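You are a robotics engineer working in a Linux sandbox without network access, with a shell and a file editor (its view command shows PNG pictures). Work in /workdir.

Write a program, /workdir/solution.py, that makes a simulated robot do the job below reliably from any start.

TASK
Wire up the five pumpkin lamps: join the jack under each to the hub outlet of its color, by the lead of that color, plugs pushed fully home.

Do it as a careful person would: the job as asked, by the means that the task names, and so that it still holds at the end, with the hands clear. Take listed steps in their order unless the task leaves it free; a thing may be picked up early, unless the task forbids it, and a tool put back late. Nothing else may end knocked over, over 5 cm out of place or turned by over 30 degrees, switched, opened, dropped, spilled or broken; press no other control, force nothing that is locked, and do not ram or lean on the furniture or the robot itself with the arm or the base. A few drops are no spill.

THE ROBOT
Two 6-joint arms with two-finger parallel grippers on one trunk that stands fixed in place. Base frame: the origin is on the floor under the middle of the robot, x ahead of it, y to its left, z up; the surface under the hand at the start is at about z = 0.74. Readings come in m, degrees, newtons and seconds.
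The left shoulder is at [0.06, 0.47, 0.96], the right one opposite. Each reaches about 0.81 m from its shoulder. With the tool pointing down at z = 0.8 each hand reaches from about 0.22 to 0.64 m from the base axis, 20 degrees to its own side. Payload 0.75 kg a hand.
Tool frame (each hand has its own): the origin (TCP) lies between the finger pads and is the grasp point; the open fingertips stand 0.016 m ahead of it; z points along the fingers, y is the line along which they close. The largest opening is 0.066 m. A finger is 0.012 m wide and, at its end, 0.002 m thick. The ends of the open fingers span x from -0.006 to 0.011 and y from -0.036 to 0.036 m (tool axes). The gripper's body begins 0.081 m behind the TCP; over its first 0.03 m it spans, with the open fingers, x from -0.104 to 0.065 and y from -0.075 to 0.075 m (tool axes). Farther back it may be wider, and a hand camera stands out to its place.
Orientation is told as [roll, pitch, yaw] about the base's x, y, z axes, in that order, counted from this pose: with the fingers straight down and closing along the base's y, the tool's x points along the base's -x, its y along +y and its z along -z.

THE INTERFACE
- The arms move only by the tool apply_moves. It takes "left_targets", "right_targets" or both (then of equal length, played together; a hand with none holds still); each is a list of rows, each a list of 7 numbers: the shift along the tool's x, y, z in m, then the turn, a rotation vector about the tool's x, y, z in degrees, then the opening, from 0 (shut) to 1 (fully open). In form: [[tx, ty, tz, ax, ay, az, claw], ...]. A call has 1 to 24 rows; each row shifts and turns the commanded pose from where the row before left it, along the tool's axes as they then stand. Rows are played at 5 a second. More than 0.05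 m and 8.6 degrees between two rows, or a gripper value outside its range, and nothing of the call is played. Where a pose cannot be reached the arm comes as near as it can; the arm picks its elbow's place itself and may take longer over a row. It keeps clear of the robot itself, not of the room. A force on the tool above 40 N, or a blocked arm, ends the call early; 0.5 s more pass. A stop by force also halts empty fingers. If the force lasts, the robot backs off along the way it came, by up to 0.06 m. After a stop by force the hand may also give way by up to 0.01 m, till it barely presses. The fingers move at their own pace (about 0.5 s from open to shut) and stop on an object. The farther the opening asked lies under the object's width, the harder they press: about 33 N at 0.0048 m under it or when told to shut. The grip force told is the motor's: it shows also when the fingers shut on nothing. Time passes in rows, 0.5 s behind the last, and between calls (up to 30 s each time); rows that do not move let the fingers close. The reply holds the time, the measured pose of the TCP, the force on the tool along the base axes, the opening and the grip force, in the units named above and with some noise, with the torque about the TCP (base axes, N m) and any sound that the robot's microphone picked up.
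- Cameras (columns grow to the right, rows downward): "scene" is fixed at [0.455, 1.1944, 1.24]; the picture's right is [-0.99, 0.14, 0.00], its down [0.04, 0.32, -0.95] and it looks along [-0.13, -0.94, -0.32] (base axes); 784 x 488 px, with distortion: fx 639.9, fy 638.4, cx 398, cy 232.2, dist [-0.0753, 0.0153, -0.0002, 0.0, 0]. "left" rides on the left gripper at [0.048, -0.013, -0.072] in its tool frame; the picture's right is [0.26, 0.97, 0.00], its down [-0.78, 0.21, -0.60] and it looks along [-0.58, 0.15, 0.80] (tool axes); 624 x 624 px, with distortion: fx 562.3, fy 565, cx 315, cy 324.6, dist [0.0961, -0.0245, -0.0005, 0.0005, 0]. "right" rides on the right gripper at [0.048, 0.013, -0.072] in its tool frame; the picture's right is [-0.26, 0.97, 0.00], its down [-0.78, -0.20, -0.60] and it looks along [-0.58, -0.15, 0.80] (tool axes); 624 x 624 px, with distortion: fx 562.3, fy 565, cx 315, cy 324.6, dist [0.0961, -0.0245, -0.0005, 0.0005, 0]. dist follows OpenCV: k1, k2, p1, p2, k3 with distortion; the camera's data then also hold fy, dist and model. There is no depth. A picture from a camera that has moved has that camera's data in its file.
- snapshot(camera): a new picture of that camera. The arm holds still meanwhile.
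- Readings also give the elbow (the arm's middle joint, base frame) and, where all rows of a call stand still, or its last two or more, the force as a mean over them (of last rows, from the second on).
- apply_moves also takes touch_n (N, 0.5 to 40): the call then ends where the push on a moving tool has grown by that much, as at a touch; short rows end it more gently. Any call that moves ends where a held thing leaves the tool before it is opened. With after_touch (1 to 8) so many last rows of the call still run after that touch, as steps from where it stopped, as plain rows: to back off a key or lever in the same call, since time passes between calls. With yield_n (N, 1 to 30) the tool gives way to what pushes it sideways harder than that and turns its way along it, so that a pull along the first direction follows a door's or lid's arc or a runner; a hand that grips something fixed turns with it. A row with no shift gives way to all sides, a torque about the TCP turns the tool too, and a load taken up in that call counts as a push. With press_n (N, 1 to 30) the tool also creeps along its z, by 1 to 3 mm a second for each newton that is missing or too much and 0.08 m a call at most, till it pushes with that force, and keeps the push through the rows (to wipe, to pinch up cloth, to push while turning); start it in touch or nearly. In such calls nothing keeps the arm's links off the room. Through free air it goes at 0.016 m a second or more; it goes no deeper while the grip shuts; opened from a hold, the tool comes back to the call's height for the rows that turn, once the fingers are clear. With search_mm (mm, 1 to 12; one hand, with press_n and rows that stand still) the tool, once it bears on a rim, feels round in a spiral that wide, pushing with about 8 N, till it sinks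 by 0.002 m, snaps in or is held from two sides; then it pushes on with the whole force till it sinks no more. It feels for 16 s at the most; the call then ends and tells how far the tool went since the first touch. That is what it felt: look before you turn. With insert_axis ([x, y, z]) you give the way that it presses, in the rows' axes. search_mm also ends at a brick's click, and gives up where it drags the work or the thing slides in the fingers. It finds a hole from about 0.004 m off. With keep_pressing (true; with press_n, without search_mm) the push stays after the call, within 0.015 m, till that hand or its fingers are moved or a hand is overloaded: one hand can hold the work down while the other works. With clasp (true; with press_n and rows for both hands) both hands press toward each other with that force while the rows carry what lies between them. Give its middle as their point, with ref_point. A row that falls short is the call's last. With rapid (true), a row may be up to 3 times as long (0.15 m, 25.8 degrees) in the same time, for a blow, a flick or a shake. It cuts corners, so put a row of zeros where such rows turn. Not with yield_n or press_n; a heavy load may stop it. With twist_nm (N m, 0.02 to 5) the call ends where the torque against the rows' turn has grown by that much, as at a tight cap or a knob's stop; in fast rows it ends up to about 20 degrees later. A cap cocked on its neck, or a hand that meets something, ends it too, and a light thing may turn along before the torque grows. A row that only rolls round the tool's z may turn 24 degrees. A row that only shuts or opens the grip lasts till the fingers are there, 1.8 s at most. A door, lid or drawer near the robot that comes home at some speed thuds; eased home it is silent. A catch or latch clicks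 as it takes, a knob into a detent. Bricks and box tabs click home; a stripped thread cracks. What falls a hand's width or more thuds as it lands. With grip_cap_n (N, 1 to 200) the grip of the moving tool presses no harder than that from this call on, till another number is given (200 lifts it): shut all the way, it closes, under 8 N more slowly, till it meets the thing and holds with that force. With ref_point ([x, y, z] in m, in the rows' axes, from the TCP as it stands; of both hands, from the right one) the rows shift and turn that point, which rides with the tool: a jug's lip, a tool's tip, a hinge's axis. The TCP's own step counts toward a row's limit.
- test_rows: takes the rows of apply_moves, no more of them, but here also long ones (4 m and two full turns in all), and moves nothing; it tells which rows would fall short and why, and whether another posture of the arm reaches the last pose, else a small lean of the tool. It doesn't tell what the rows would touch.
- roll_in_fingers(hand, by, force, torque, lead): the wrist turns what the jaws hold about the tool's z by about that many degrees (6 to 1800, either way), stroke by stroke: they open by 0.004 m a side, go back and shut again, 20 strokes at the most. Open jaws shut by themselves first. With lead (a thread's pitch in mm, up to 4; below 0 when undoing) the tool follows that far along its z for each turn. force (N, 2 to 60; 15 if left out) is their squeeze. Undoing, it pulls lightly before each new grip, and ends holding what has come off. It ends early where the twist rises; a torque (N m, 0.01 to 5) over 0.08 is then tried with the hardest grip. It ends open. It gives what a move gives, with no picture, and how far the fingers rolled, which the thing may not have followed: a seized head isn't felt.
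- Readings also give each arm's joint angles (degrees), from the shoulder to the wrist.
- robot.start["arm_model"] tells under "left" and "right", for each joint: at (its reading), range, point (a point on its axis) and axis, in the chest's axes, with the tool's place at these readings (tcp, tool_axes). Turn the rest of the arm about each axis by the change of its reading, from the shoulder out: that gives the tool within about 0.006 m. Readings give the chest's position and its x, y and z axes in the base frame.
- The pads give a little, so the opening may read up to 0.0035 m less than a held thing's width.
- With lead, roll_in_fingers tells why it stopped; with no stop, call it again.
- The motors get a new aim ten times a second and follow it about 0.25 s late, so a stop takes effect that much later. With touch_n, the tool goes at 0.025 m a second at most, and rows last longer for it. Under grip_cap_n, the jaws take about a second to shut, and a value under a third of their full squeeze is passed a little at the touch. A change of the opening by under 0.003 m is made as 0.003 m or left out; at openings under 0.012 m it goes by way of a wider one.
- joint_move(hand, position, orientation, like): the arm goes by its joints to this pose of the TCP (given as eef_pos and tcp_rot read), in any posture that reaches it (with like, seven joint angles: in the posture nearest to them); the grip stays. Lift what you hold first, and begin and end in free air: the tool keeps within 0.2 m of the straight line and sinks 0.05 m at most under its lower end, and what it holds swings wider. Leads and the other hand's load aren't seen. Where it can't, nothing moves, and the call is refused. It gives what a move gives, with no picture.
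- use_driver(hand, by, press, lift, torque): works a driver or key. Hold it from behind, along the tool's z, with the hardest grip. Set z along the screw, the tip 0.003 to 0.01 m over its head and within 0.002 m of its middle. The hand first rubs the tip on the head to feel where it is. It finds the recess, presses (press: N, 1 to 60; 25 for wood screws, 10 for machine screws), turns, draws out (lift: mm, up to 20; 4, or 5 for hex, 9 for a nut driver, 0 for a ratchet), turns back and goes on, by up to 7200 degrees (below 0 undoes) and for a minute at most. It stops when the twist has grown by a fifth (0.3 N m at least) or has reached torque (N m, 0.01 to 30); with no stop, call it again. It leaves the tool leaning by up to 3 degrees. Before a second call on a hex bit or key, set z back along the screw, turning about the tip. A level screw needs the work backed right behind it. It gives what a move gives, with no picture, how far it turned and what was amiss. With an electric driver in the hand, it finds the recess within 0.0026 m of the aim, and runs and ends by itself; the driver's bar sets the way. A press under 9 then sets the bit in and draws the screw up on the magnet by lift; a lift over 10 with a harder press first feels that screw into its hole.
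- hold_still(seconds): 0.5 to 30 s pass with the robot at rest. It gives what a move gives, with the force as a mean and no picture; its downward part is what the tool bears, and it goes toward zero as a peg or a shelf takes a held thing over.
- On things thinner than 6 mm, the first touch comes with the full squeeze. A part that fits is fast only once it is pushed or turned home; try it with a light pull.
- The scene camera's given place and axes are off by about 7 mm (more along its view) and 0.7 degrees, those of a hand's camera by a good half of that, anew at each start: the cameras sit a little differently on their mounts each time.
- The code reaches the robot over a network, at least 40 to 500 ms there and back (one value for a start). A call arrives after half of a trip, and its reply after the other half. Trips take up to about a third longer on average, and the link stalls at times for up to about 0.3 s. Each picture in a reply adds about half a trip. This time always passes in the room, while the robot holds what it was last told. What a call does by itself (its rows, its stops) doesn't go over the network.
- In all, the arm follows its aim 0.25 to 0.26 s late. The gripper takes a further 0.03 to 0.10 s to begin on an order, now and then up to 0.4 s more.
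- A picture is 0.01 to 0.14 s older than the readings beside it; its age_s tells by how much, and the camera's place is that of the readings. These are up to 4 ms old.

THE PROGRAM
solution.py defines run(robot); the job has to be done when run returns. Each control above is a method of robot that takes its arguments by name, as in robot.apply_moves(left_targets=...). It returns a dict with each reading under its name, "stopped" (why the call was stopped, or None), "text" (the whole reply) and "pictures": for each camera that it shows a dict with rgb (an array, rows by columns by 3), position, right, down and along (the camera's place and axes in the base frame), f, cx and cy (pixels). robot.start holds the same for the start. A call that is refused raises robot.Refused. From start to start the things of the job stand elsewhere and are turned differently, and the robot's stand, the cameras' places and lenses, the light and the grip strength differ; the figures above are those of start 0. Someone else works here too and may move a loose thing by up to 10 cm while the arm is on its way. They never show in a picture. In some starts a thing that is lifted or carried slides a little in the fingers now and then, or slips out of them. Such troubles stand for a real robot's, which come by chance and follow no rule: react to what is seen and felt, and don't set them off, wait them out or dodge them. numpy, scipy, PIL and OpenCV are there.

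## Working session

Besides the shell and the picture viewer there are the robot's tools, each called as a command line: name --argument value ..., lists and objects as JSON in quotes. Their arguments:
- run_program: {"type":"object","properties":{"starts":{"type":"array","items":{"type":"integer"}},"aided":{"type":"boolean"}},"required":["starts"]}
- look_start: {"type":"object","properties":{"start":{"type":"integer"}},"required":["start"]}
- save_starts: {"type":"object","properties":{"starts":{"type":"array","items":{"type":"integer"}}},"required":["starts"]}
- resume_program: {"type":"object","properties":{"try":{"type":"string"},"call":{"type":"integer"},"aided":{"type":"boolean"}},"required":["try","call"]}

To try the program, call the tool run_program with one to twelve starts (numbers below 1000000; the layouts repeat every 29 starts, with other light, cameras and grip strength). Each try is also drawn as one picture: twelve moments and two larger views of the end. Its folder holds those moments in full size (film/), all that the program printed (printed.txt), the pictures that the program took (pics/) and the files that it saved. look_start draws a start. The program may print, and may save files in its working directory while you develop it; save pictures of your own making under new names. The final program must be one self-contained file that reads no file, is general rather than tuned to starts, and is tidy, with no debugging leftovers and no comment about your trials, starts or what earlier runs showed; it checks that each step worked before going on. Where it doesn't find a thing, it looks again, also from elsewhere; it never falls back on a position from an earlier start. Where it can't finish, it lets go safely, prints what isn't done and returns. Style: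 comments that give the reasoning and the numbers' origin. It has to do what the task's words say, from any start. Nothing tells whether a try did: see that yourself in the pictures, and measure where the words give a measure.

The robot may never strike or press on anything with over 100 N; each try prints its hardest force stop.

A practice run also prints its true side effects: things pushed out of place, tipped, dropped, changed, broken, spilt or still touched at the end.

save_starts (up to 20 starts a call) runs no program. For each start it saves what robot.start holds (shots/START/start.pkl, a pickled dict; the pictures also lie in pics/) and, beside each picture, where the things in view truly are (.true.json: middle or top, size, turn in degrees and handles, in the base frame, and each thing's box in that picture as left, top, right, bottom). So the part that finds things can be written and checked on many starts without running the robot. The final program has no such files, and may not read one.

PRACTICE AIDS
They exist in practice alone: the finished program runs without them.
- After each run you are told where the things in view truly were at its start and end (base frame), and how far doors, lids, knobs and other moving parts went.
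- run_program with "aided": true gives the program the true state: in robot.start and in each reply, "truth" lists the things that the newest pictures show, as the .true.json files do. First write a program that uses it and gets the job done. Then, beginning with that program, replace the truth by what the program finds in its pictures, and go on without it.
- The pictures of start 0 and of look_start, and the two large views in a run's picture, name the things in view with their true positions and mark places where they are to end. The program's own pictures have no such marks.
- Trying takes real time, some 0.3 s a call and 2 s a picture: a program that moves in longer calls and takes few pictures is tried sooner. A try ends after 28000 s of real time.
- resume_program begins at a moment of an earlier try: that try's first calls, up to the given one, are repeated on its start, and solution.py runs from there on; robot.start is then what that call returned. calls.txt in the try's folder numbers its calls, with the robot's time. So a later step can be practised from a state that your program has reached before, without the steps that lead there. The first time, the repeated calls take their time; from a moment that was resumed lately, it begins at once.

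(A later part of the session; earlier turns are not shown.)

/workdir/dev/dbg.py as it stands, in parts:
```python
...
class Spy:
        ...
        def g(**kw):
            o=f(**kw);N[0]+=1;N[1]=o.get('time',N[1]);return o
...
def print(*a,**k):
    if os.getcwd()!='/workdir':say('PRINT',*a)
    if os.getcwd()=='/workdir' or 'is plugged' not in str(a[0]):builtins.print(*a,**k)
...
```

```bash
cd /workdir && cat > lg.sh <<'E'
#!/bin/bash
# lg.sh RUN FROM TO [extra-exclude]
awk -v a=${2:-0} -v b=${3:-99999} '{n=substr($1,2)+0; if(n>=a&&n<=b)print}' runs/$1/log.txt | grep -v "   push\|   line\|  down\|view \[\]\|heard: snap\|is plugged${4:+\|$4}" | sed -e "s/np.float64//g;s/np.False_/False/;s/array//;s/the commanded pose is now the measured one//;s/(the readings are from after the stop)//" | cut -c1-170
E
chmod +x lg.sh; grep -c "pop" runs/023_*/log.txt; grep "!!" runs/023_*/log.txt | grep -v "heard: snap'\]" | cut -c1-140 | grep -v "force on the tool"; ./lg.sh 023_start6 400 800 "view\|width\|mark"
```

```text
runs/023_start10/log.txt:0
runs/023_start11/log.txt:0
runs/023_start12/log.txt:1
runs/023_start13/log.txt:0
runs/023_start4/log.txt:0
runs/023_start5/log.txt:0
runs/023_start6/log.txt:0
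runs/023_start7/log.txt:4
runs/023_start8/log.txt:1
runs/023_start9/log.txt:0
runs/023_start11/log.txt:[393]   !! ['stops so far: 1', 'stopped in row 1 (left hand): the arm was blocked; the commanded pose is now the me
runs/023_start11/log.txt:[394]   !! ['stops so far: 1']
runs/023_start11/log.txt:[395]   !! ['stops so far: 1']
runs/023_start11/log.txt:[397]   !! ['stops so far: 1']
runs/023_start11/log.txt:[398]   !! ['stops so far: 1']
runs/023_start11/log.txt:[399]   !! ['stops so far: 1']
runs/023_start11/log.txt:[400]   !! ['stops so far: 1']
runs/023_start11/log.txt:[401]   !! ['stops so far: 1']
runs/023_start11/log.txt:[402]   !! ['stops so far: 1']
runs/023_start11/log.txt:[403]   !! ['stops so far: 1']
runs/023_start11/log.txt:[404]   !! ['stops so far: 1']
runs/023_start11/log.txt:[405]   !! ['stops so far: 1']
runs/023_start11/log.txt:[406]   !! ['stops so far: 1']
runs/023_start11/log.txt:[407]   !! ['stops so far: 1']
runs/023_start11/log.txt:[408]   !! ['stops so far: 1']
runs/023_start11/log.txt:[409]   !! ['stops so far: 1']
runs/023_start11/log.txt:[410]   !! ['stops so far: 1']
runs/023_start11/log.txt:[411]   !! ['stops so far: 1']
runs/023_start11/log.txt:[412]   !! ['stops so far: 1']
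runs/023_start11/log.txt:[413]   !! ['stops so far: 1']
runs/023_start11/log.txt:[414]   !! ['stops so far: 1']
runs/023_start11/log.txt:[415]   !! ['stops so far: 1']
runs/023_start11/log.txt:[416]   !! ['stops so far: 1']
runs/023_start11/log.txt:[417]   !! ['stops so far: 1']
runs/023_start11/log.txt:[418]   !! ['stops so far: 1']
runs/023_start11/log.txt:[419]   !! ['stops so far: 1']
runs/023_start11/log.txt:[420]   !! ['stops so far: 1']
runs/023_start11/log.txt:[421]   !! ['stops so far: 1']
runs/023_start11/log.txt:[422]   !! ['stops so far: 2', 'stopped in row 1 (left hand): the arm was blocked; the commanded pose is now the me
runs/023_start11/log.txt:[423]   !! ['stops so far: 2']
runs/023_start11/log.txt:[424]   !! ['stops so far: 2']
runs/023_start11/log.txt:[426]   !! ['stops so far: 2']
runs/023_start11/log.txt:[427]   !! ['stops so far: 2']
runs/023_start11/log.txt:[428]   !! ['stops so far: 2']
runs/023_start11/log.txt:[429]   !! ['stops so far: 2']
runs/023_start11/log.txt:[430]   !! ['stops so far: 2']
runs/023_start11/log.txt:[431]   !! ['stops so far: 2']
runs/023_start11/log.txt:[432]   !! ['stops so far: 2']
runs/023_start11/log.txt:[433]   !! ['stops so far: 2']
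runs/023_start11/log.txt:[434]   !! ['stops so far: 2']
runs/023_start11/log.txt:[435]   !! ['stops so far: 2']
runs/023_start11/log.txt:[436]   !! ['stops so far: 2']
runs/023_start11/log.txt:[437]   !! ['stops so far: 2']
runs/023_start11/log.txt:[438]   !! ['stops so far: 2']
runs/023_start11/log.txt:[439]   !! ['stops so far: 2']
runs/023_start11/log.txt:[440]   !! ['stops so far: 2']
runs/023_start11/log.txt:[441]   !! ['stops so far: 2']
runs/023_start11/log.txt:[442]   !! ['stops so far: 2']
runs/023_start11/log.txt:[443]   !! ['stops so far: 2']
runs/023_start11/log.txt:[444]   !! ['stops so far: 2']
runs/023_start11/log.txt:[445]   !! ['stops so far: 2']
runs/023_start11/log.txt:[446]   !! ['stops so far: 2']
runs/023_start11/log.txt:[447]   !! ['stops so far: 2']
runs/023_start11/log.txt:[448]   !! ['stops so far: 2']
runs/023_start11/log.txt:[449]   !! ['stops so far: 2']
runs/023_start11/log.txt:[450]   !! ['stops so far: 2']
runs/023_start11/log.txt:[451]   !! ['stops so far: 2']
runs/023_start11/log.txt:[452]   !! ['stops so far: 2']
runs/023_start11/log.txt:[453]   !! ['stops so far: 2']
runs/023_start11/log.txt:[454]   !! ['stops so far: 3', 'stopped in row 1 (left hand): the arm was blocked; the commanded pose is now the me
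runs/023_start11/log.txt:[455]   !! ['stops so far: 3']
runs/023_start11/log.txt:[456]   !! ['stops so far: 3']
runs/023_start11/log.txt:[458]   !! ['stops so far: 3']
runs/023_start11/log.txt:[459]   !! ['stops so far: 3']
runs/023_start11/log.txt:[460]   !! ['stops so far: 3']
runs/023_start11/log.txt:[461]   !! ['stops so far: 3']
runs/023_start11/log.txt:[462]   !! ['stops so far: 3']
runs/023_start11/log.txt:[463]   !! ['stops so far: 3']
runs/023_start11/log.txt:[464]   !! ['stops so far: 3']
runs/023_start11/log.txt:[465]   !! ['stops so far: 3']
runs/023_start11/log.txt:[466]   !! ['stops so far: 3']
runs/023_start11/log.txt:[467]   !! ['stops so far: 3']
runs/023_start11/log.txt:[468]   !! ['stops so far: 3']
runs/023_start11/log.txt:[470]   !! ['stops so far: 3']
runs/023_start11/log.txt:[471]   !! ['stops so far: 3']
runs/023_start11/log.txt:[472]   !! ['stops so far: 3']
runs/023_start11/log.txt:[473]   !! ['stops so far: 3']
runs/023_start11/log.txt:[475]   !! ['stops so far: 3']
runs/023_start11/log.txt:[476]   !! ['stops so far: 3']
runs/023_start11/log.txt:[477]   !! ['stops so far: 3']
runs/023_start11/log.txt:[478]   !! ['stops so far: 3']
runs/023_start11/log.txt:[479]   !! ['stops so far: 3']
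runs/023_start11/log.txt:[480]   !! ['stops so far: 3']
runs/023_start11/log.txt:[481]   !! ['stops so far: 3']
runs/023_start11/log.txt:[483]   !! ['stops so far: 3']
runs/023_start11/log.txt:[484]   !! ['stops so far: 3']
runs/023_start11/log.txt:[485]   !! ['stops so far: 3']
runs/023_start11/log.txt:[487]   !! ['stops so far: 3']
runs/023_start11/log.txt:[488]   !! ['stops so far: 3']
runs/023_start11/log.txt:[489]   !! ['stops so far: 3']
runs/023_start11/log.txt:[490]   !! ['stops so far: 3']
runs/023_start11/log.txt:[491]   !! ['stops so far: 3']
runs/023_start11/log.txt:[492]   !! ['stops so far: 3']
runs/023_start11/log.txt:[493]   !! ['stops so far: 3']
runs/023_start11/log.txt:[494]   !! ['stops so far: 3']
runs/023_start11/log.txt:[495]   !! ['stops so far: 3']
runs/023_start11/log.txt:[496]   !! ['stops so far: 3']
runs/023_start11/log.txt:[497]   !! ['stops so far: 3']
runs/023_start11/log.txt:[498]   !! ['stops so far: 3']
runs/023_start11/log.txt:[499]   !! ['stops so far: 3']
runs/023_start11/log.txt:[500]   !! ['stops so far: 3']
runs/023_start11/log.txt:[501]   !! ['stops so far: 3']
runs/023_start11/log.txt:[502]   !! ['stops so far: 3']
runs/023_start11/log.txt:[503]   !! ['stops so far: 3']
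runs/023_start11/log.txt:[504]   !! ['stops so far: 3']
runs/023_start11/log.txt:[505]   !! ['heard: snap', 'stops so far: 3']
runs/023_start11/log.txt:[506]   !! ['stops so far: 3']
runs/023_start11/log.txt:[507]   !! ['stops so far: 3']
runs/023_start11/log.txt:[508]   !! ['stops so far: 3']
runs/023_start11/log.txt:[509]   !! ['stops so far: 3']
runs/023_start11/log.txt:[510]   !! ['stops so far: 3']
runs/023_start11/log.txt:[512]   !! ['stops so far: 3']
runs/023_start11/log.txt:[513]   !! ['stops so far: 3']
runs/023_start11/log.txt:[514]   !! ['stops so far: 3']
runs/023_start11/log.txt:[516]   !! ['stops so far: 3']
runs/023_start11/log.txt:[517]   !! ['stops so far: 3']
runs/023_start11/log.txt:[518]   !! ['stops so far: 3']
runs/023_start11/log.txt:[519]   !! ['stops so far: 3']
runs/023_start11/log.txt:[520]   !! ['stops so far: 3']
runs/023_start11/log.txt:[522]   !! ['stops so far: 3']
runs/023_start11/log.txt:[523]   !! ['stops so far: 3']
runs/023_start11/log.txt:[524]   !! ['stops so far: 3']
runs/023_start11/log.txt:[525]   !! ['stops so far: 3']
runs/023_start11/log.txt:[527]   !! ['stops so far: 3']
runs/023_start11/log.txt:[528]   !! ['stops so far: 3']
runs/023_start11/log.txt:[529]   !! ['stops so far: 3']
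runs/023_start11/log.txt:[530]   !! ['stops so far: 3']
runs/023_start11/log.txt:[531]   !! ['stops so far: 3']
runs/023_start11/log.txt:[532]   !! ['stops so far: 3']
runs/023_start11/log.txt:[533]   !! ['stops so far: 3']
runs/023_start11/log.txt:[534]   !! ['stops so far: 3']
runs/023_start11/log.txt:[535]   !! ['stops so far: 3']
runs/023_start11/log.txt:[536]   !! ['stops so far: 3']
runs/023_start11/log.txt:[537]   !! ['stops so far: 3']
runs/023_start11/log.txt:[538]   !! ['stops so far: 3']
runs/023_start11/log.txt:[539]   !! ['stops so far: 3']
runs/023_start11/log.txt:[540]   !! ['stops so far: 3']
runs/023_start11/log.txt:[541]   !! ['stops so far: 3']
runs/023_start11/log.txt:[542]   !! ['stops so far: 3']
runs/023_start11/log.txt:[543]   !! ['stops so far: 3']
runs/023_start11/log.txt:[544]   !! ['stops so far: 3']
runs/023_start11/log.txt:[545]   !! ['stops so far: 3']
runs/023_start11/log.txt:[546]   !! ['stops so far: 3']
runs/023_start11/log.txt:[547]   !! ['stops so far: 3']
runs/023_start11/log.txt:[548]   !! ['heard: snap', 'stops so far: 3']
runs/023_start11/log.txt:[549]   !! ['stops so far: 3']
runs/023_start11/log.txt:[550]   !! ['stops so far: 3']
runs/023_start11/log.txt:[551]   !! ['stops so far: 3']
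runs/023_start11/log.txt:[552]   !! ['stops so far: 3']
runs/023_start11/log.txt:[553]   !! ['stops so far: 3']
runs/023_start11/log.txt:[555]   !! ['stops so far: 3']
runs/023_start11/log.txt:[556]   !! ['stops so far: 3']
runs/023_start11/log.txt:[557]   !! ['stops so far: 3']
runs/023_start11/log.txt:[559]   !! ['stops so far: 3']
runs/023_start11/log.txt:[560]   !! ['stops so far: 3']
runs/023_start11/log.txt:[561]   !! ['stops so far: 3']
runs/023_start11/log.txt:[563]   !! ['stops so far: 3']
runs/023_start11/log.txt:[564]   !! ['stops so far: 3']
runs/023_start11/log.txt:[565]   !! ['stops so far: 3']
runs/023_start11/log.txt:[567]   !! ['stops so far: 3']
runs/023_start11/log.txt:[568]   !! ['stops so far: 3']
runs/023_start11/log.txt:[569]   !! ['stops so far: 3']
runs/023_start11/log.txt:[570]   !! ['stops so far: 3']
runs/023_start11/log.txt:[571]   !! ['stops so far: 3']
runs/023_start11/log.txt:[572]   !! ['stops so far: 3']
runs/023_start11/log.txt:[573]   !! ['stops so far: 3']
runs/023_start11/log.txt:[574]   !! ['stops so far: 3']
runs/023_start11/log.txt:[576]   !! ['stops so far: 3']
runs/023_start11/log.txt:[577]   !! ['stops so far: 3']
runs/023_start11/log.txt:[578]   !! ['stops so far: 3']
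runs/023_start11/log.txt:[580]   !! ['stops so far: 3']
runs/023_start11/log.txt:[581]   !! ['stops so far: 3']
runs/023_start11/log.txt:[582]   !! ['stops so far: 3']
runs/023_start11/log.txt:[583]   !! ['stops so far: 3']
runs/023_start11/log.txt:[584]   !! ['stops so far: 3']
runs/023_start11/log.txt:[585]   !! ['stops so far: 3']
runs/023_start11/log.txt:[586]   !! ['stops so far: 3']
runs/023_start11/log.txt:[587]   !! ['stops so far: 3']
runs/023_start11/log.txt:[588]   !! ['stops so far: 3']
runs/023_start11/log.txt:[589]   !! ['stops so far: 3']
runs/023_start11/log.txt:[590]   !! ['stops so far: 3']
runs/023_start11/log.txt:[591]   !! ['stops so far: 3']
runs/023_start11/log.txt:[592]   !! ['stops so far: 3']
runs/023_start11/log.txt:[593]   !! ['stops so far: 3']
runs/023_start11/log.txt:[594]   !! ['stops so far: 3']
runs/023_start11/log.txt:[595]   !! ['stops so far: 3']
runs/023_start11/log.txt:[596]   !! ['stops so far: 3']
runs/023_start11/log.txt:[597]   !! ['stops so far: 3']
runs/023_start11/log.txt:[598]   !! ['stops so far: 3']
runs/023_start11/log.txt:[599]   !! ['stops so far: 3']
runs/023_start11/log.txt:[600]   !! ['stops so far: 3']
runs/023_start11/log.txt:[601]   !! ['heard: snap', 'stops so far: 3']
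runs/023_start11/log.txt:[602]   !! ['stops so far: 3']
runs/023_start11/log.txt:[603]   !! ['stops so far: 3']
runs/023_start11/log.txt:[604]   !! ['stops so far: 3']
runs/023_start11/log.txt:[605]   !! ['stops so far: 3']
runs/023_start11/log.txt:[606]   !! ['stops so far: 3']
runs/023_start11/log.txt:[608]   !! ['stops so far: 3']
runs/023_start11/log.txt:[609]   !! ['stops so far: 3']
runs/023_start11/log.txt:[610]   !! ['stops so far: 3']
runs/023_start11/log.txt:[612]   !! ['stops so far: 3']
runs/023_start11/log.txt:[613]   !! ['stops so far: 3']
runs/023_start11/log.txt:[615]   !! ['stops so far: 3']
runs/023_start11/log.txt:[616]   !! ['stops so far: 3']
runs/023_start11/log.txt:[617]   !! ['stops so far: 3']
runs/023_start11/log.txt:[619]   !! ['stops so far: 3']
runs/023_start11/log.txt:[620]   !! ['stops so far: 3']
runs/023_start11/log.txt:[621]   !! ['stops so far: 3']
runs/023_start11/log.txt:[622]   !! ['stops so far: 3']
runs/023_start11/log.txt:[624]   !! ['stops so far: 3']
runs/023_start11/log.txt:[625]   !! ['stops so far: 3']
runs/023_start11/log.txt:[626]   !! ['stops so far: 3']
runs/023_start11/log.txt:[627]   !! ['stops so far: 3']
runs/023_start11/log.txt:[628]   !! ['stops so far: 3']
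runs/023_start11/log.txt:[629]   !! ['stops so far: 3']
runs/023_start11/log.txt:[630]   !! ['stops so far: 3']
runs/023_start11/log.txt:[631]   !! ['stops so far: 3']
runs/023_start11/log.txt:[632]   !! ['stops so far: 3']
runs/023_start11/log.txt:[633]   !! ['stops so far: 3']
runs/023_start11/log.txt:[634]   !! ['stops so far: 3']
runs/023_start11/log.txt:[635]   !! ['stops so far: 3']
runs/023_start11/log.txt:[636]   !! ['stops so far: 3']
runs/023_start11/log.txt:[637]   !! ['stops so far: 3']
runs/023_start11/log.txt:[638]   !! ['stops so far: 3']
runs/023_start11/log.txt:[640]   !! ['stops so far: 3']
runs/023_start11/log.txt:[641]   !! ['stops so far: 3']
runs/023_start11/log.txt:[642]   !! ['stops so far: 3']
runs/023_start11/log.txt:[643]   !! ['stops so far: 3']
runs/023_start11/log.txt:[645]   !! ['stops so far: 3']
runs/023_start11/log.txt:[646]   !! ['stops so far: 3']
runs/023_start11/log.txt:[647]   !! ['stops so far: 3']
runs/023_start11/log.txt:[648]   !! ['stops so far: 3']
runs/023_start11/log.txt:[649]   !! ['stops so far: 3']
runs/023_start11/log.txt:[650]   !! ['stops so far: 3']
runs/023_start11/log.txt:[652]   !! ['stops so far: 3']
runs/023_start11/log.txt:[653]   !! ['stops so far: 3']
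runs/023_start11/log.txt:[654]   !! ['stops so far: 3']
runs/023_start11/log.txt:[656]   !! ['stops so far: 3']
runs/023_start11/log.txt:[657]   !! ['stops so far: 3']
runs/023_start11/log.txt:[658]   !! ['stops so far: 3']
runs/023_start11/log.txt:[659]   !! ['stops so far: 3']
runs/023_start11/log.txt:[660]   !! ['stops so far: 3']
runs/023_start11/log.txt:[661]   !! ['stops so far: 3']
runs/023_start11/log.txt:[662]   !! ['stops so far: 3']
runs/023_start11/log.txt:[663]   !! ['stops so far: 3']
runs/023_start11/log.txt:[664]   !! ['stops so far: 3']
runs/023_start11/log.txt:[665]   !! ['stops so far: 3']
runs/023_start11/log.txt:[666]   !! ['stops so far: 3']
runs/023_start11/log.txt:[667]   !! ['stops so far: 3']
runs/023_start11/log.txt:[668]   !! ['stops so far: 3']
runs/023_start11/log.txt:[669]   !! ['stops so far: 3']
runs/023_start11/log.txt:[670]   !! ['stops so far: 3']
runs/023_start11/log.txt:[671]   !! ['stops so far: 3']
runs/023_start11/log.txt:[672]   !! ['stops so far: 3']
runs/023_start11/log.txt:[673]   !! ['heard: snap', 'stops so far: 3']
runs/023_start11/log.txt:[674]   !! ['stops so far: 3']
runs/023_start11/log.txt:[675]   !! ['stops so far: 3']
runs/023_start11/log.txt:[676]   !! ['stops so far: 3']
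< truncated lines 269-1502 >
...t7/log.txt:[1324]   !! ['stops so far: 1, the hardest at 41 N']
runs/023_start7/log.txt:[1325]   !! ['stops so far: 1, the hardest at 41 N']
runs/023_start7/log.txt:[1326]   !! ['stops so far: 1, the hardest at 41 N']
runs/023_start7/log.txt:[1327]   !! ['stops so far: 1, the hardest at 41 N']
runs/023_start7/log.txt:[1328]   !! ['stops so far: 1, the hardest at 41 N']
runs/023_start7/log.txt:[1329]   !! ['stops so far: 1, the hardest at 41 N']
runs/023_start7/log.txt:[1330]   !! ['stops so far: 1, the hardest at 41 N']
runs/023_start7/log.txt:[1332]   !! ['stops so far: 1, the hardest at 41 N']
runs/023_start7/log.txt:[1333]   !! ['stops so far: 1, the hardest at 41 N']
runs/023_start7/log.txt:[1334]   !! ['stops so far: 1, the hardest at 41 N']
runs/023_start7/log.txt:[1335]   !! ['stops so far: 1, the hardest at 41 N']
runs/023_start7/log.txt:[1337]   !! ['stops so far: 1, the hardest at 41 N']
runs/023_start7/log.txt:[1338]   !! ['stops so far: 1, the hardest at 41 N']
runs/023_start7/log.txt:[1339]   !! ['stops so far: 1, the hardest at 41 N']
runs/023_start7/log.txt:[1340]   !! ['stops so far: 1, the hardest at 41 N']
runs/023_start7/log.txt:[1341]   !! ['stops so far: 1, the hardest at 41 N']
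runs/023_start7/log.txt:[1342]   !! ['stops so far: 1, the hardest at 41 N']
runs/023_start7/log.txt:[1343]   !! ['stops so far: 1, the hardest at 41 N']
runs/023_start7/log.txt:[1345]   !! ['stops so far: 1, the hardest at 41 N']
runs/023_start7/log.txt:[1346]   !! ['heard: pop', 'stops so far: 1, the hardest at 41 N']
runs/023_start7/log.txt:[1347]   !! ['stops so far: 1, the hardest at 41 N']
runs/023_start7/log.txt:[1348]   !! ['stops so far: 1, the hardest at 41 N']
runs/023_start7/log.txt:[1349]   !! ['stops so far: 1, the hardest at 41 N']
runs/023_start7/log.txt:[1350]   !! ['stops so far: 1, the hardest at 41 N']
runs/023_start7/log.txt:[1351]   !! ['stops so far: 1, the hardest at 41 N']
runs/023_start7/log.txt:[1352]   !! ['stops so far: 1, the hardest at 41 N']
runs/023_start7/log.txt:[1353]   !! ['stops so far: 1, the hardest at 41 N']
runs/023_start7/log.txt:[1354]   !! ['stops so far: 1, the hardest at 41 N']
runs/023_start7/log.txt:[1355]   !! ['stops so far: 1, the hardest at 41 N']
runs/023_start7/log.txt:[1356]   !! ['stops so far: 1, the hardest at 41 N']
runs/023_start7/log.txt:[1357]   !! ['stops so far: 1, the hardest at 41 N']
runs/023_start7/log.txt:[1358]   !! ['stops so far: 1, the hardest at 41 N']
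runs/023_start7/log.txt:[1360]   !! ['stops so far: 1, the hardest at 41 N']
runs/023_start7/log.txt:[1361]   !! ['stops so far: 1, the hardest at 41 N']
runs/023_start7/log.txt:[1363]   !! ['stops so far: 1, the hardest at 41 N']
runs/023_start7/log.txt:[1364]   !! ['stops so far: 1, the hardest at 41 N']
runs/023_start7/log.txt:[1365]   !! ['stops so far: 1, the hardest at 41 N']
runs/023_start7/log.txt:[1367]   !! ['stops so far: 1, the hardest at 41 N']
runs/023_start7/log.txt:[1368]   !! ['stops so far: 1, the hardest at 41 N']
runs/023_start7/log.txt:[1370]   !! ['stops so far: 1, the hardest at 41 N']
runs/023_start7/log.txt:[1371]   !! ['stops so far: 1, the hardest at 41 N']
runs/023_start7/log.txt:[1372]   !! ['stops so far: 1, the hardest at 41 N']
runs/023_start7/log.txt:[1373]   !! ['stops so far: 1, the hardest at 41 N']
runs/023_start7/log.txt:[1374]   !! ['stops so far: 1, the hardest at 41 N']
runs/023_start7/log.txt:[1375]   !! ['stops so far: 1, the hardest at 41 N']
runs/023_start7/log.txt:[1377]   !! ['stops so far: 1, the hardest at 41 N']
runs/023_start7/log.txt:[1378]   !! ['stops so far: 1, the hardest at 41 N']
runs/023_start7/log.txt:[1379]   !! ['stops so far: 1, the hardest at 41 N']
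runs/023_start7/log.txt:[1381]   !! ['stops so far: 1, the hardest at 41 N']
runs/023_start7/log.txt:[1382]   !! ['stops so far: 1, the hardest at 41 N']
runs/023_start7/log.txt:[1383]   !! ['stops so far: 1, the hardest at 41 N']
runs/023_start7/log.txt:[1384]   !! ['stops so far: 1, the hardest at 41 N']
runs/023_start7/log.txt:[1385]   !! ['stops so far: 1, the hardest at 41 N']
runs/023_start7/log.txt:[1386]   !! ['stops so far: 1, the hardest at 41 N']
runs/023_start7/log.txt:[1387]   !! ['stops so far: 1, the hardest at 41 N']
runs/023_start7/log.txt:[1388]   !! ['stops so far: 1, the hardest at 41 N']
runs/023_start7/log.txt:[1389]   !! ['stops so far: 1, the hardest at 41 N']
runs/023_start7/log.txt:[1390]   !! ['stops so far: 1, the hardest at 41 N']
runs/023_start7/log.txt:[1391]   !! ['stops so far: 1, the hardest at 41 N']
runs/023_start7/log.txt:[1392]   !! ['stops so far: 1, the hardest at 41 N']
runs/023_start7/log.txt:[1393]   !! ['stops so far: 1, the hardest at 41 N']
runs/023_start7/log.txt:[1394]   !! ['stops so far: 1, the hardest at 41 N']
runs/023_start7/log.txt:[1395]   !! ['stops so far: 1, the hardest at 41 N']
runs/023_start7/log.txt:[1396]   !! ['stops so far: 1, the hardest at 41 N']
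runs/023_start7/log.txt:[1397]   !! ['stops so far: 1, the hardest at 41 N']
runs/023_start7/log.txt:[1398]   !! ['stops so far: 1, the hardest at 41 N']
runs/023_start7/log.txt:[1399]   !! ['stops so far: 1, the hardest at 41 N']
runs/023_start7/log.txt:[1400]   !! ['heard: snap', 'stops so far: 1, the hardest at 41 N']
runs/023_start7/log.txt:[1401]   !! ['stops so far: 1, the hardest at 41 N']
runs/023_start7/log.txt:[1402]   !! ['stops so far: 1, the hardest at 41 N']
runs/023_start7/log.txt:[1403]   !! ['stops so far: 1, the hardest at 41 N']
runs/023_start7/log.txt:[1404]   !! ['stops so far: 1, the hardest at 41 N']
runs/023_start7/log.txt:[1405]   !! ['stops so far: 1, the hardest at 41 N']
runs/023_start7/log.txt:[1406]   !! ['stops so far: 1, the hardest at 41 N']
runs/023_start7/log.txt:[1408]   !! ['stops so far: 1, the hardest at 41 N']
runs/023_start7/log.txt:[1409]   !! ['stops so far: 1, the hardest at 41 N']
runs/023_start7/log.txt:[1411]   !! ['stops so far: 1, the hardest at 41 N']
runs/023_start7/log.txt:[1412]   !! ['stops so far: 1, the hardest at 41 N']
runs/023_start7/log.txt:[1414]   !! ['stops so far: 1, the hardest at 41 N']
runs/023_start7/log.txt:[1415]   !! ['stops so far: 1, the hardest at 41 N']
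runs/023_start7/log.txt:[1417]   !! ['stops so far: 1, the hardest at 41 N']
runs/023_start7/log.txt:[1418]   !! ['stops so far: 1, the hardest at 41 N']
runs/023_start7/log.txt:[1420]   !! ['stops so far: 1, the hardest at 41 N']
runs/023_start7/log.txt:[1421]   !! ['stops so far: 1, the hardest at 41 N']
runs/023_start7/log.txt:[1423]   !! ['stops so far: 1, the hardest at 41 N']
runs/023_start7/log.txt:[1424]   !! ['stops so far: 1, the hardest at 41 N']
runs/023_start7/log.txt:[1426]   !! ['stops so far: 1, the hardest at 41 N']
runs/023_start7/log.txt:[1427]   !! ['stops so far: 1, the hardest at 41 N']
runs/023_start7/log.txt:[1429]   !! ['stops so far: 1, the hardest at 41 N']
runs/023_start7/log.txt:[1430]   !! ['stops so far: 1, the hardest at 41 N']
runs/023_start7/log.txt:[1432]   !! ['stops so far: 1, the hardest at 41 N']
runs/023_start7/log.txt:[1433]   !! ['stops so far: 1, the hardest at 41 N']
runs/023_start7/log.txt:[1435]   !! ['stops so far: 1, the hardest at 41 N']
runs/023_start7/log.txt:[1436]   !! ['stops so far: 1, the hardest at 41 N']
runs/023_start7/log.txt:[1438]   !! ['stops so far: 1, the hardest at 41 N']
runs/023_start7/log.txt:[1439]   !! ['stops so far: 1, the hardest at 41 N']
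runs/023_start7/log.txt:[1441]   !! ['stops so far: 1, the hardest at 41 N']
runs/023_start7/log.txt:[1442]   !! ['stops so far: 1, the hardest at 41 N']
runs/023_start7/log.txt:[1444]   !! ['stops so far: 1, the hardest at 41 N']
runs/023_start7/log.txt:[1445]   !! ['stops so far: 1, the hardest at 41 N']
runs/023_start7/log.txt:[1447]   !! ['stops so far: 1, the hardest at 41 N']
runs/023_start7/log.txt:[1448]   !! ['stops so far: 1, the hardest at 41 N']
runs/023_start7/log.txt:[1450]   !! ['stops so far: 1, the hardest at 41 N']
runs/023_start7/log.txt:[1451]   !! ['stops so far: 1, the hardest at 41 N']
runs/023_start7/log.txt:[1453]   !! ['stops so far: 1, the hardest at 41 N']
runs/023_start7/log.txt:[1454]   !! ['stops so far: 1, the hardest at 41 N']
runs/023_start7/log.txt:[1455]   !! ['stops so far: 1, the hardest at 41 N']
runs/023_start7/log.txt:[1457]   !! ['stops so far: 1, the hardest at 41 N']
runs/023_start7/log.txt:[1458]   !! ['stops so far: 1, the hardest at 41 N']
runs/023_start7/log.txt:[1460]   !! ['stops so far: 1, the hardest at 41 N']
runs/023_start7/log.txt:[1461]   !! ['stops so far: 1, the hardest at 41 N']
runs/023_start7/log.txt:[1463]   !! ['stops so far: 1, the hardest at 41 N']
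runs/023_start7/log.txt:[1464]   !! ['stops so far: 1, the hardest at 41 N']
runs/023_start7/log.txt:[1466]   !! ['stops so far: 1, the hardest at 41 N']
runs/023_start7/log.txt:[1467]   !! ['stops so far: 1, the hardest at 41 N']
runs/023_start7/log.txt:[1469]   !! ['stops so far: 1, the hardest at 41 N']
runs/023_start7/log.txt:[1470]   !! ['stops so far: 1, the hardest at 41 N']
runs/023_start7/log.txt:[1471]   !! ['stops so far: 1, the hardest at 41 N']
runs/023_start7/log.txt:[1473]   !! ['stops so far: 1, the hardest at 41 N']
runs/023_start7/log.txt:[1474]   !! ['stops so far: 1, the hardest at 41 N']
runs/023_start7/log.txt:[1476]   !! ['stops so far: 1, the hardest at 41 N']
runs/023_start7/log.txt:[1477]   !! ['stops so far: 1, the hardest at 41 N']
runs/023_start7/log.txt:[1479]   !! ['stops so far: 1, the hardest at 41 N']
runs/023_start7/log.txt:[1480]   !! ['stops so far: 1, the hardest at 41 N']
runs/023_start7/log.txt:[1482]   !! ['stops so far: 1, the hardest at 41 N']
runs/023_start7/log.txt:[1483]   !! ['stops so far: 1, the hardest at 41 N']
runs/023_start7/log.txt:[1485]   !! ['stops so far: 1, the hardest at 41 N']
runs/023_start7/log.txt:[1486]   !! ['stops so far: 1, the hardest at 41 N']
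runs/023_start7/log.txt:[1488]   !! ['stops so far: 1, the hardest at 41 N']
runs/023_start7/log.txt:[1489]   !! ['stops so far: 1, the hardest at 41 N']
runs/023_start7/log.txt:[1490]   !! ['stops so far: 1, the hardest at 41 N']
runs/023_start7/log.txt:[1492]   !! ['stops so far: 1, the hardest at 41 N']
runs/023_start7/log.txt:[1493]   !! ['stops so far: 1, the hardest at 41 N']
runs/023_start7/log.txt:[1495]   !! ['stops so far: 1, the hardest at 41 N']
runs/023_start7/log.txt:[1496]   !! ['stops so far: 1, the hardest at 41 N']
runs/023_start7/log.txt:[1498]   !! ['stops so far: 1, the hardest at 41 N']
runs/023_start7/log.txt:[1499]   !! ['stops so far: 1, the hardest at 41 N']
runs/023_start7/log.txt:[1501]   !! ['stops so far: 1, the hardest at 41 N']
runs/023_start7/log.txt:[1502]   !! ['stops so far: 1, the hardest at 41 N']
runs/023_start7/log.txt:[1504]   !! ['stops so far: 1, the hardest at 41 N']
runs/023_start7/log.txt:[1505]   !! ['stops so far: 1, the hardest at 41 N']
runs/023_start7/log.txt:[1507]   !! ['stops so far: 1, the hardest at 41 N']
runs/023_start7/log.txt:[1508]   !! ['stops so far: 1, the hardest at 41 N']
runs/023_start7/log.txt:[1510]   !! ['stops so far: 1, the hardest at 41 N']
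runs/023_start7/log.txt:[1511]   !! ['stops so far: 1, the hardest at 41 N']
runs/023_start8/log.txt:[589]   !! ['heard: pop']
[400] == slot 1 yellow outlet (y(345.4,562.5,746.0,77,-0|0.88), 'left', ([-0.8,  0. ,  0.6]), 'lean 0', True)
[404]   seen y(346.6,560.7,746.4,78,-0|1.00) was y(345.4,562.5,746.0,77,-0|0.88) yellow
[410]   held [-1.8 -0.2  1.6] [-0.  -0.1  0.1] bite 6.6 score 0.95 w 0.0109
[415]   held [-1.7  0.1  1.6] [-0.  -0.5  0.8] bite 6.5 score 0.97 w 0.0109
[415]   rings [-0.2 -0.2 -0.6] [ 4 60  0  4  0  0  0 16  0  0] lean 0 [ 65.1  49.8  73.8 -43.1  50.5  91.2]
[441]    end [ 8.5 -0.6  2.1] True [-19.    7.3  -7.8]
[452] == slot 7 white jack (w(461.9,-89.2,746.0,16,-0|0.94), 'right', ([ 0.9, -0. ,  0.3]), 'lean 15', False)
[458]   seen w(461.8,-89.6,746.6,16,2|0.93) was w(461.9,-89.2,746.0,16,-0|0.94) white
[464]   spot w(364.8,-120.0,746.0,-80,0|1.00) 0.6143643866904442
[474] == slot 7 white jack (w(425.9,-147.9,746.0,-47,-0|0.90), 'right', ([-0.8,  0. ,  0.6]), 'lean 0', True)
[478]   seen w(425.0,-144.4,747.5,-48,-1|0.92) was w(425.9,-147.9,746.0,-47,-0|0.90) white
[486]   held [ 1.2 -0.1  2.2] [ 0.  -3.1 -0.8] bite 6.3 score 0.84 w 0.0109
[490]   held [-0.3 -0.   2.8] [ 0.  -2.5 -1. ] bite 7.1 score 0.80 w 0.0109
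[490]   rings [ 2.   0.  -0.4] [ 0  0 20  0  0  0  0 67  0  0] lean 22 [ 58.6  47.5  67.2 -31.9  34.3  83.7]
[519]    end [7.7 0.3 1.3] True [-21.7  -9.9  -3. ]
[536] == slot 9 orange jack (o(273.1,-312.7,746.0,-111,-0|0.95), 'right', ([-0.8,  0. ,  0.6]), 'lean -8', False)
[540]   seen o(273.8,-309.7,746.7,-112,-1|0.95) was o(273.1,-312.7,746.0,-111,-0|0.95) orange
[546]   spot o(344.8,-140.0,746.0,-80,0|1.00) 0.8535312337242599
[555] == slot 9 orange jack (o(343.1,-143.6,746.0,-102,-0|0.96), 'left', ([-0.8,  0. ,  0.6]), 'lean 8', True)
[560]   seen o(341.8,-139.9,746.4,-102,-2|0.97) was o(343.1,-143.6,746.0,-102,-0|0.96) orange
[566]   held [-1.2  0.   0.5] [0.  0.3 0.9] bite 5.5 score 0.89 w 0.0109
[570]   held [-2.3 -0.1  0.7] [0.  0.6 0.5] bite 5.8 score 0.95 w 0.0109
[570]   rings [-0.7 -0.2 -0.5] [ 0  0  0  0  0  0  0  0  0 49] lean 7 [ 36.6  17.3 123.4 -65.6  34.4  84.7]
[585]    end [ 9.3 -0.1  0.3] True [-14.3   3.8   1.8]
[598] == slot 5 yellow jack (y(288.0,450.1,746.0,87,-0|0.96), 'left', ([-0.8,  0. ,  0.6]), 'lean 0', False)
[603]   seen y(289.4,448.6,746.3,87,0|0.99) was y(288.0,450.1,746.0,87,-0|0.96) yellow
[609]   spot y(364.8,-120.0,746.0,-40,0|1.00) 0.6054417113270851
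[622] == slot 5 yellow jack (y(366.4,-122.3,746.0,-46,-0|0.89), 'right', ([-0.8,  0. ,  0.6]), 'lean 0', True)
[626]   seen y(366.2,-119.7,745.9,-47,-1|0.95) was y(366.4,-122.3,746.0,-46,-0|0.89) yellow
[634]   held [ 0.9 -0.1  0.5] [ 0.  -0.2 -0.6] bite 5.5 score 0.92 w 0.0109
[638]   held [ 0.3  0.1 -0.4] [-0.   2.1 -0.5] bite 5.2 score 0.86 w 0.0109
[638]   rings [ 0.1  0.1 -0.1] [ 0  0  0  0  0 11  0  0  0  0] lean 0 [ 43.3  21.8 113.9 -56.7  30.5  87.9]
[669]    end [14.8  1.6  2.2] False [-29.3  -7.3   3.8]
[673]   held [-9.2  0.2 -1.3] [-0.1  8.9 -0.8] bite 4.6 score 0.85 w 0.0112
[673] PRINT Setback: the plug didn't go into the yellow jack.
[674]   spot y(364.8,-220.0,746.0,-60,0|1.00) 0.1777063731810148
[682]   !! ['heard: thud']
[687] == slot 5 yellow jack (y(358.8,-185.9,746.0,-70,-0|0.93), 'right', ([-0.8,  0. ,  0.6]), 'lean 0', True)
[691]   seen y(359.0,-183.2,746.3,-71,-1|0.98) was y(358.8,-185.9,746.0,-70,-0|0.93) yellow
[699]   held [-0.7 -0.1  1. ] [ 0.  -1.1 -0.3] bite 5.7 score 0.98 w 0.0109
[703]   held [-2.   0.1  1.7] [ 0.  -0.9 -0.6] bite 6.5 score 0.84 w 0.0109
[703]   rings [-0.4  0.4  0.1] [ 0  0  0  0  0 53  0  0  0  0] lean 0 [ 43.7  22.  112.9 -54.3  30.4  84.9]
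[725]    end [10.5  0.2 -0.7] True [-12.2  -3.9  -4.8]
[731]   lamp 7 0
[734]   lamp 13 0
[738]   lamp 11 0
[741]   lamp 16 0
[744]   lamp 12 1
[746] PRINT All five lamps are wired up and glow.
```

```bash
cd /workdir && python3 - <<'E'
import cv2,numpy as np
im=cv2.imread('runs/023_start6/film.png');print(im.shape)
ims=[]
for s in(4,6,7,12,13,8):
    im=cv2.imread(f'runs/023_start{s}/film.png');h,w=im.shape[:2];ims.append(im[h-int(w/2*400/640):,w//2:])
ims=[cv2.resize(i,(640,400)) for i in ims]
cv2.imwrite('viz/g.png',np.vstack([np.hstack(ims[:3]),np.hstack(ims[3:])]))
E
```

```text
(1000, 1280, 3)
```

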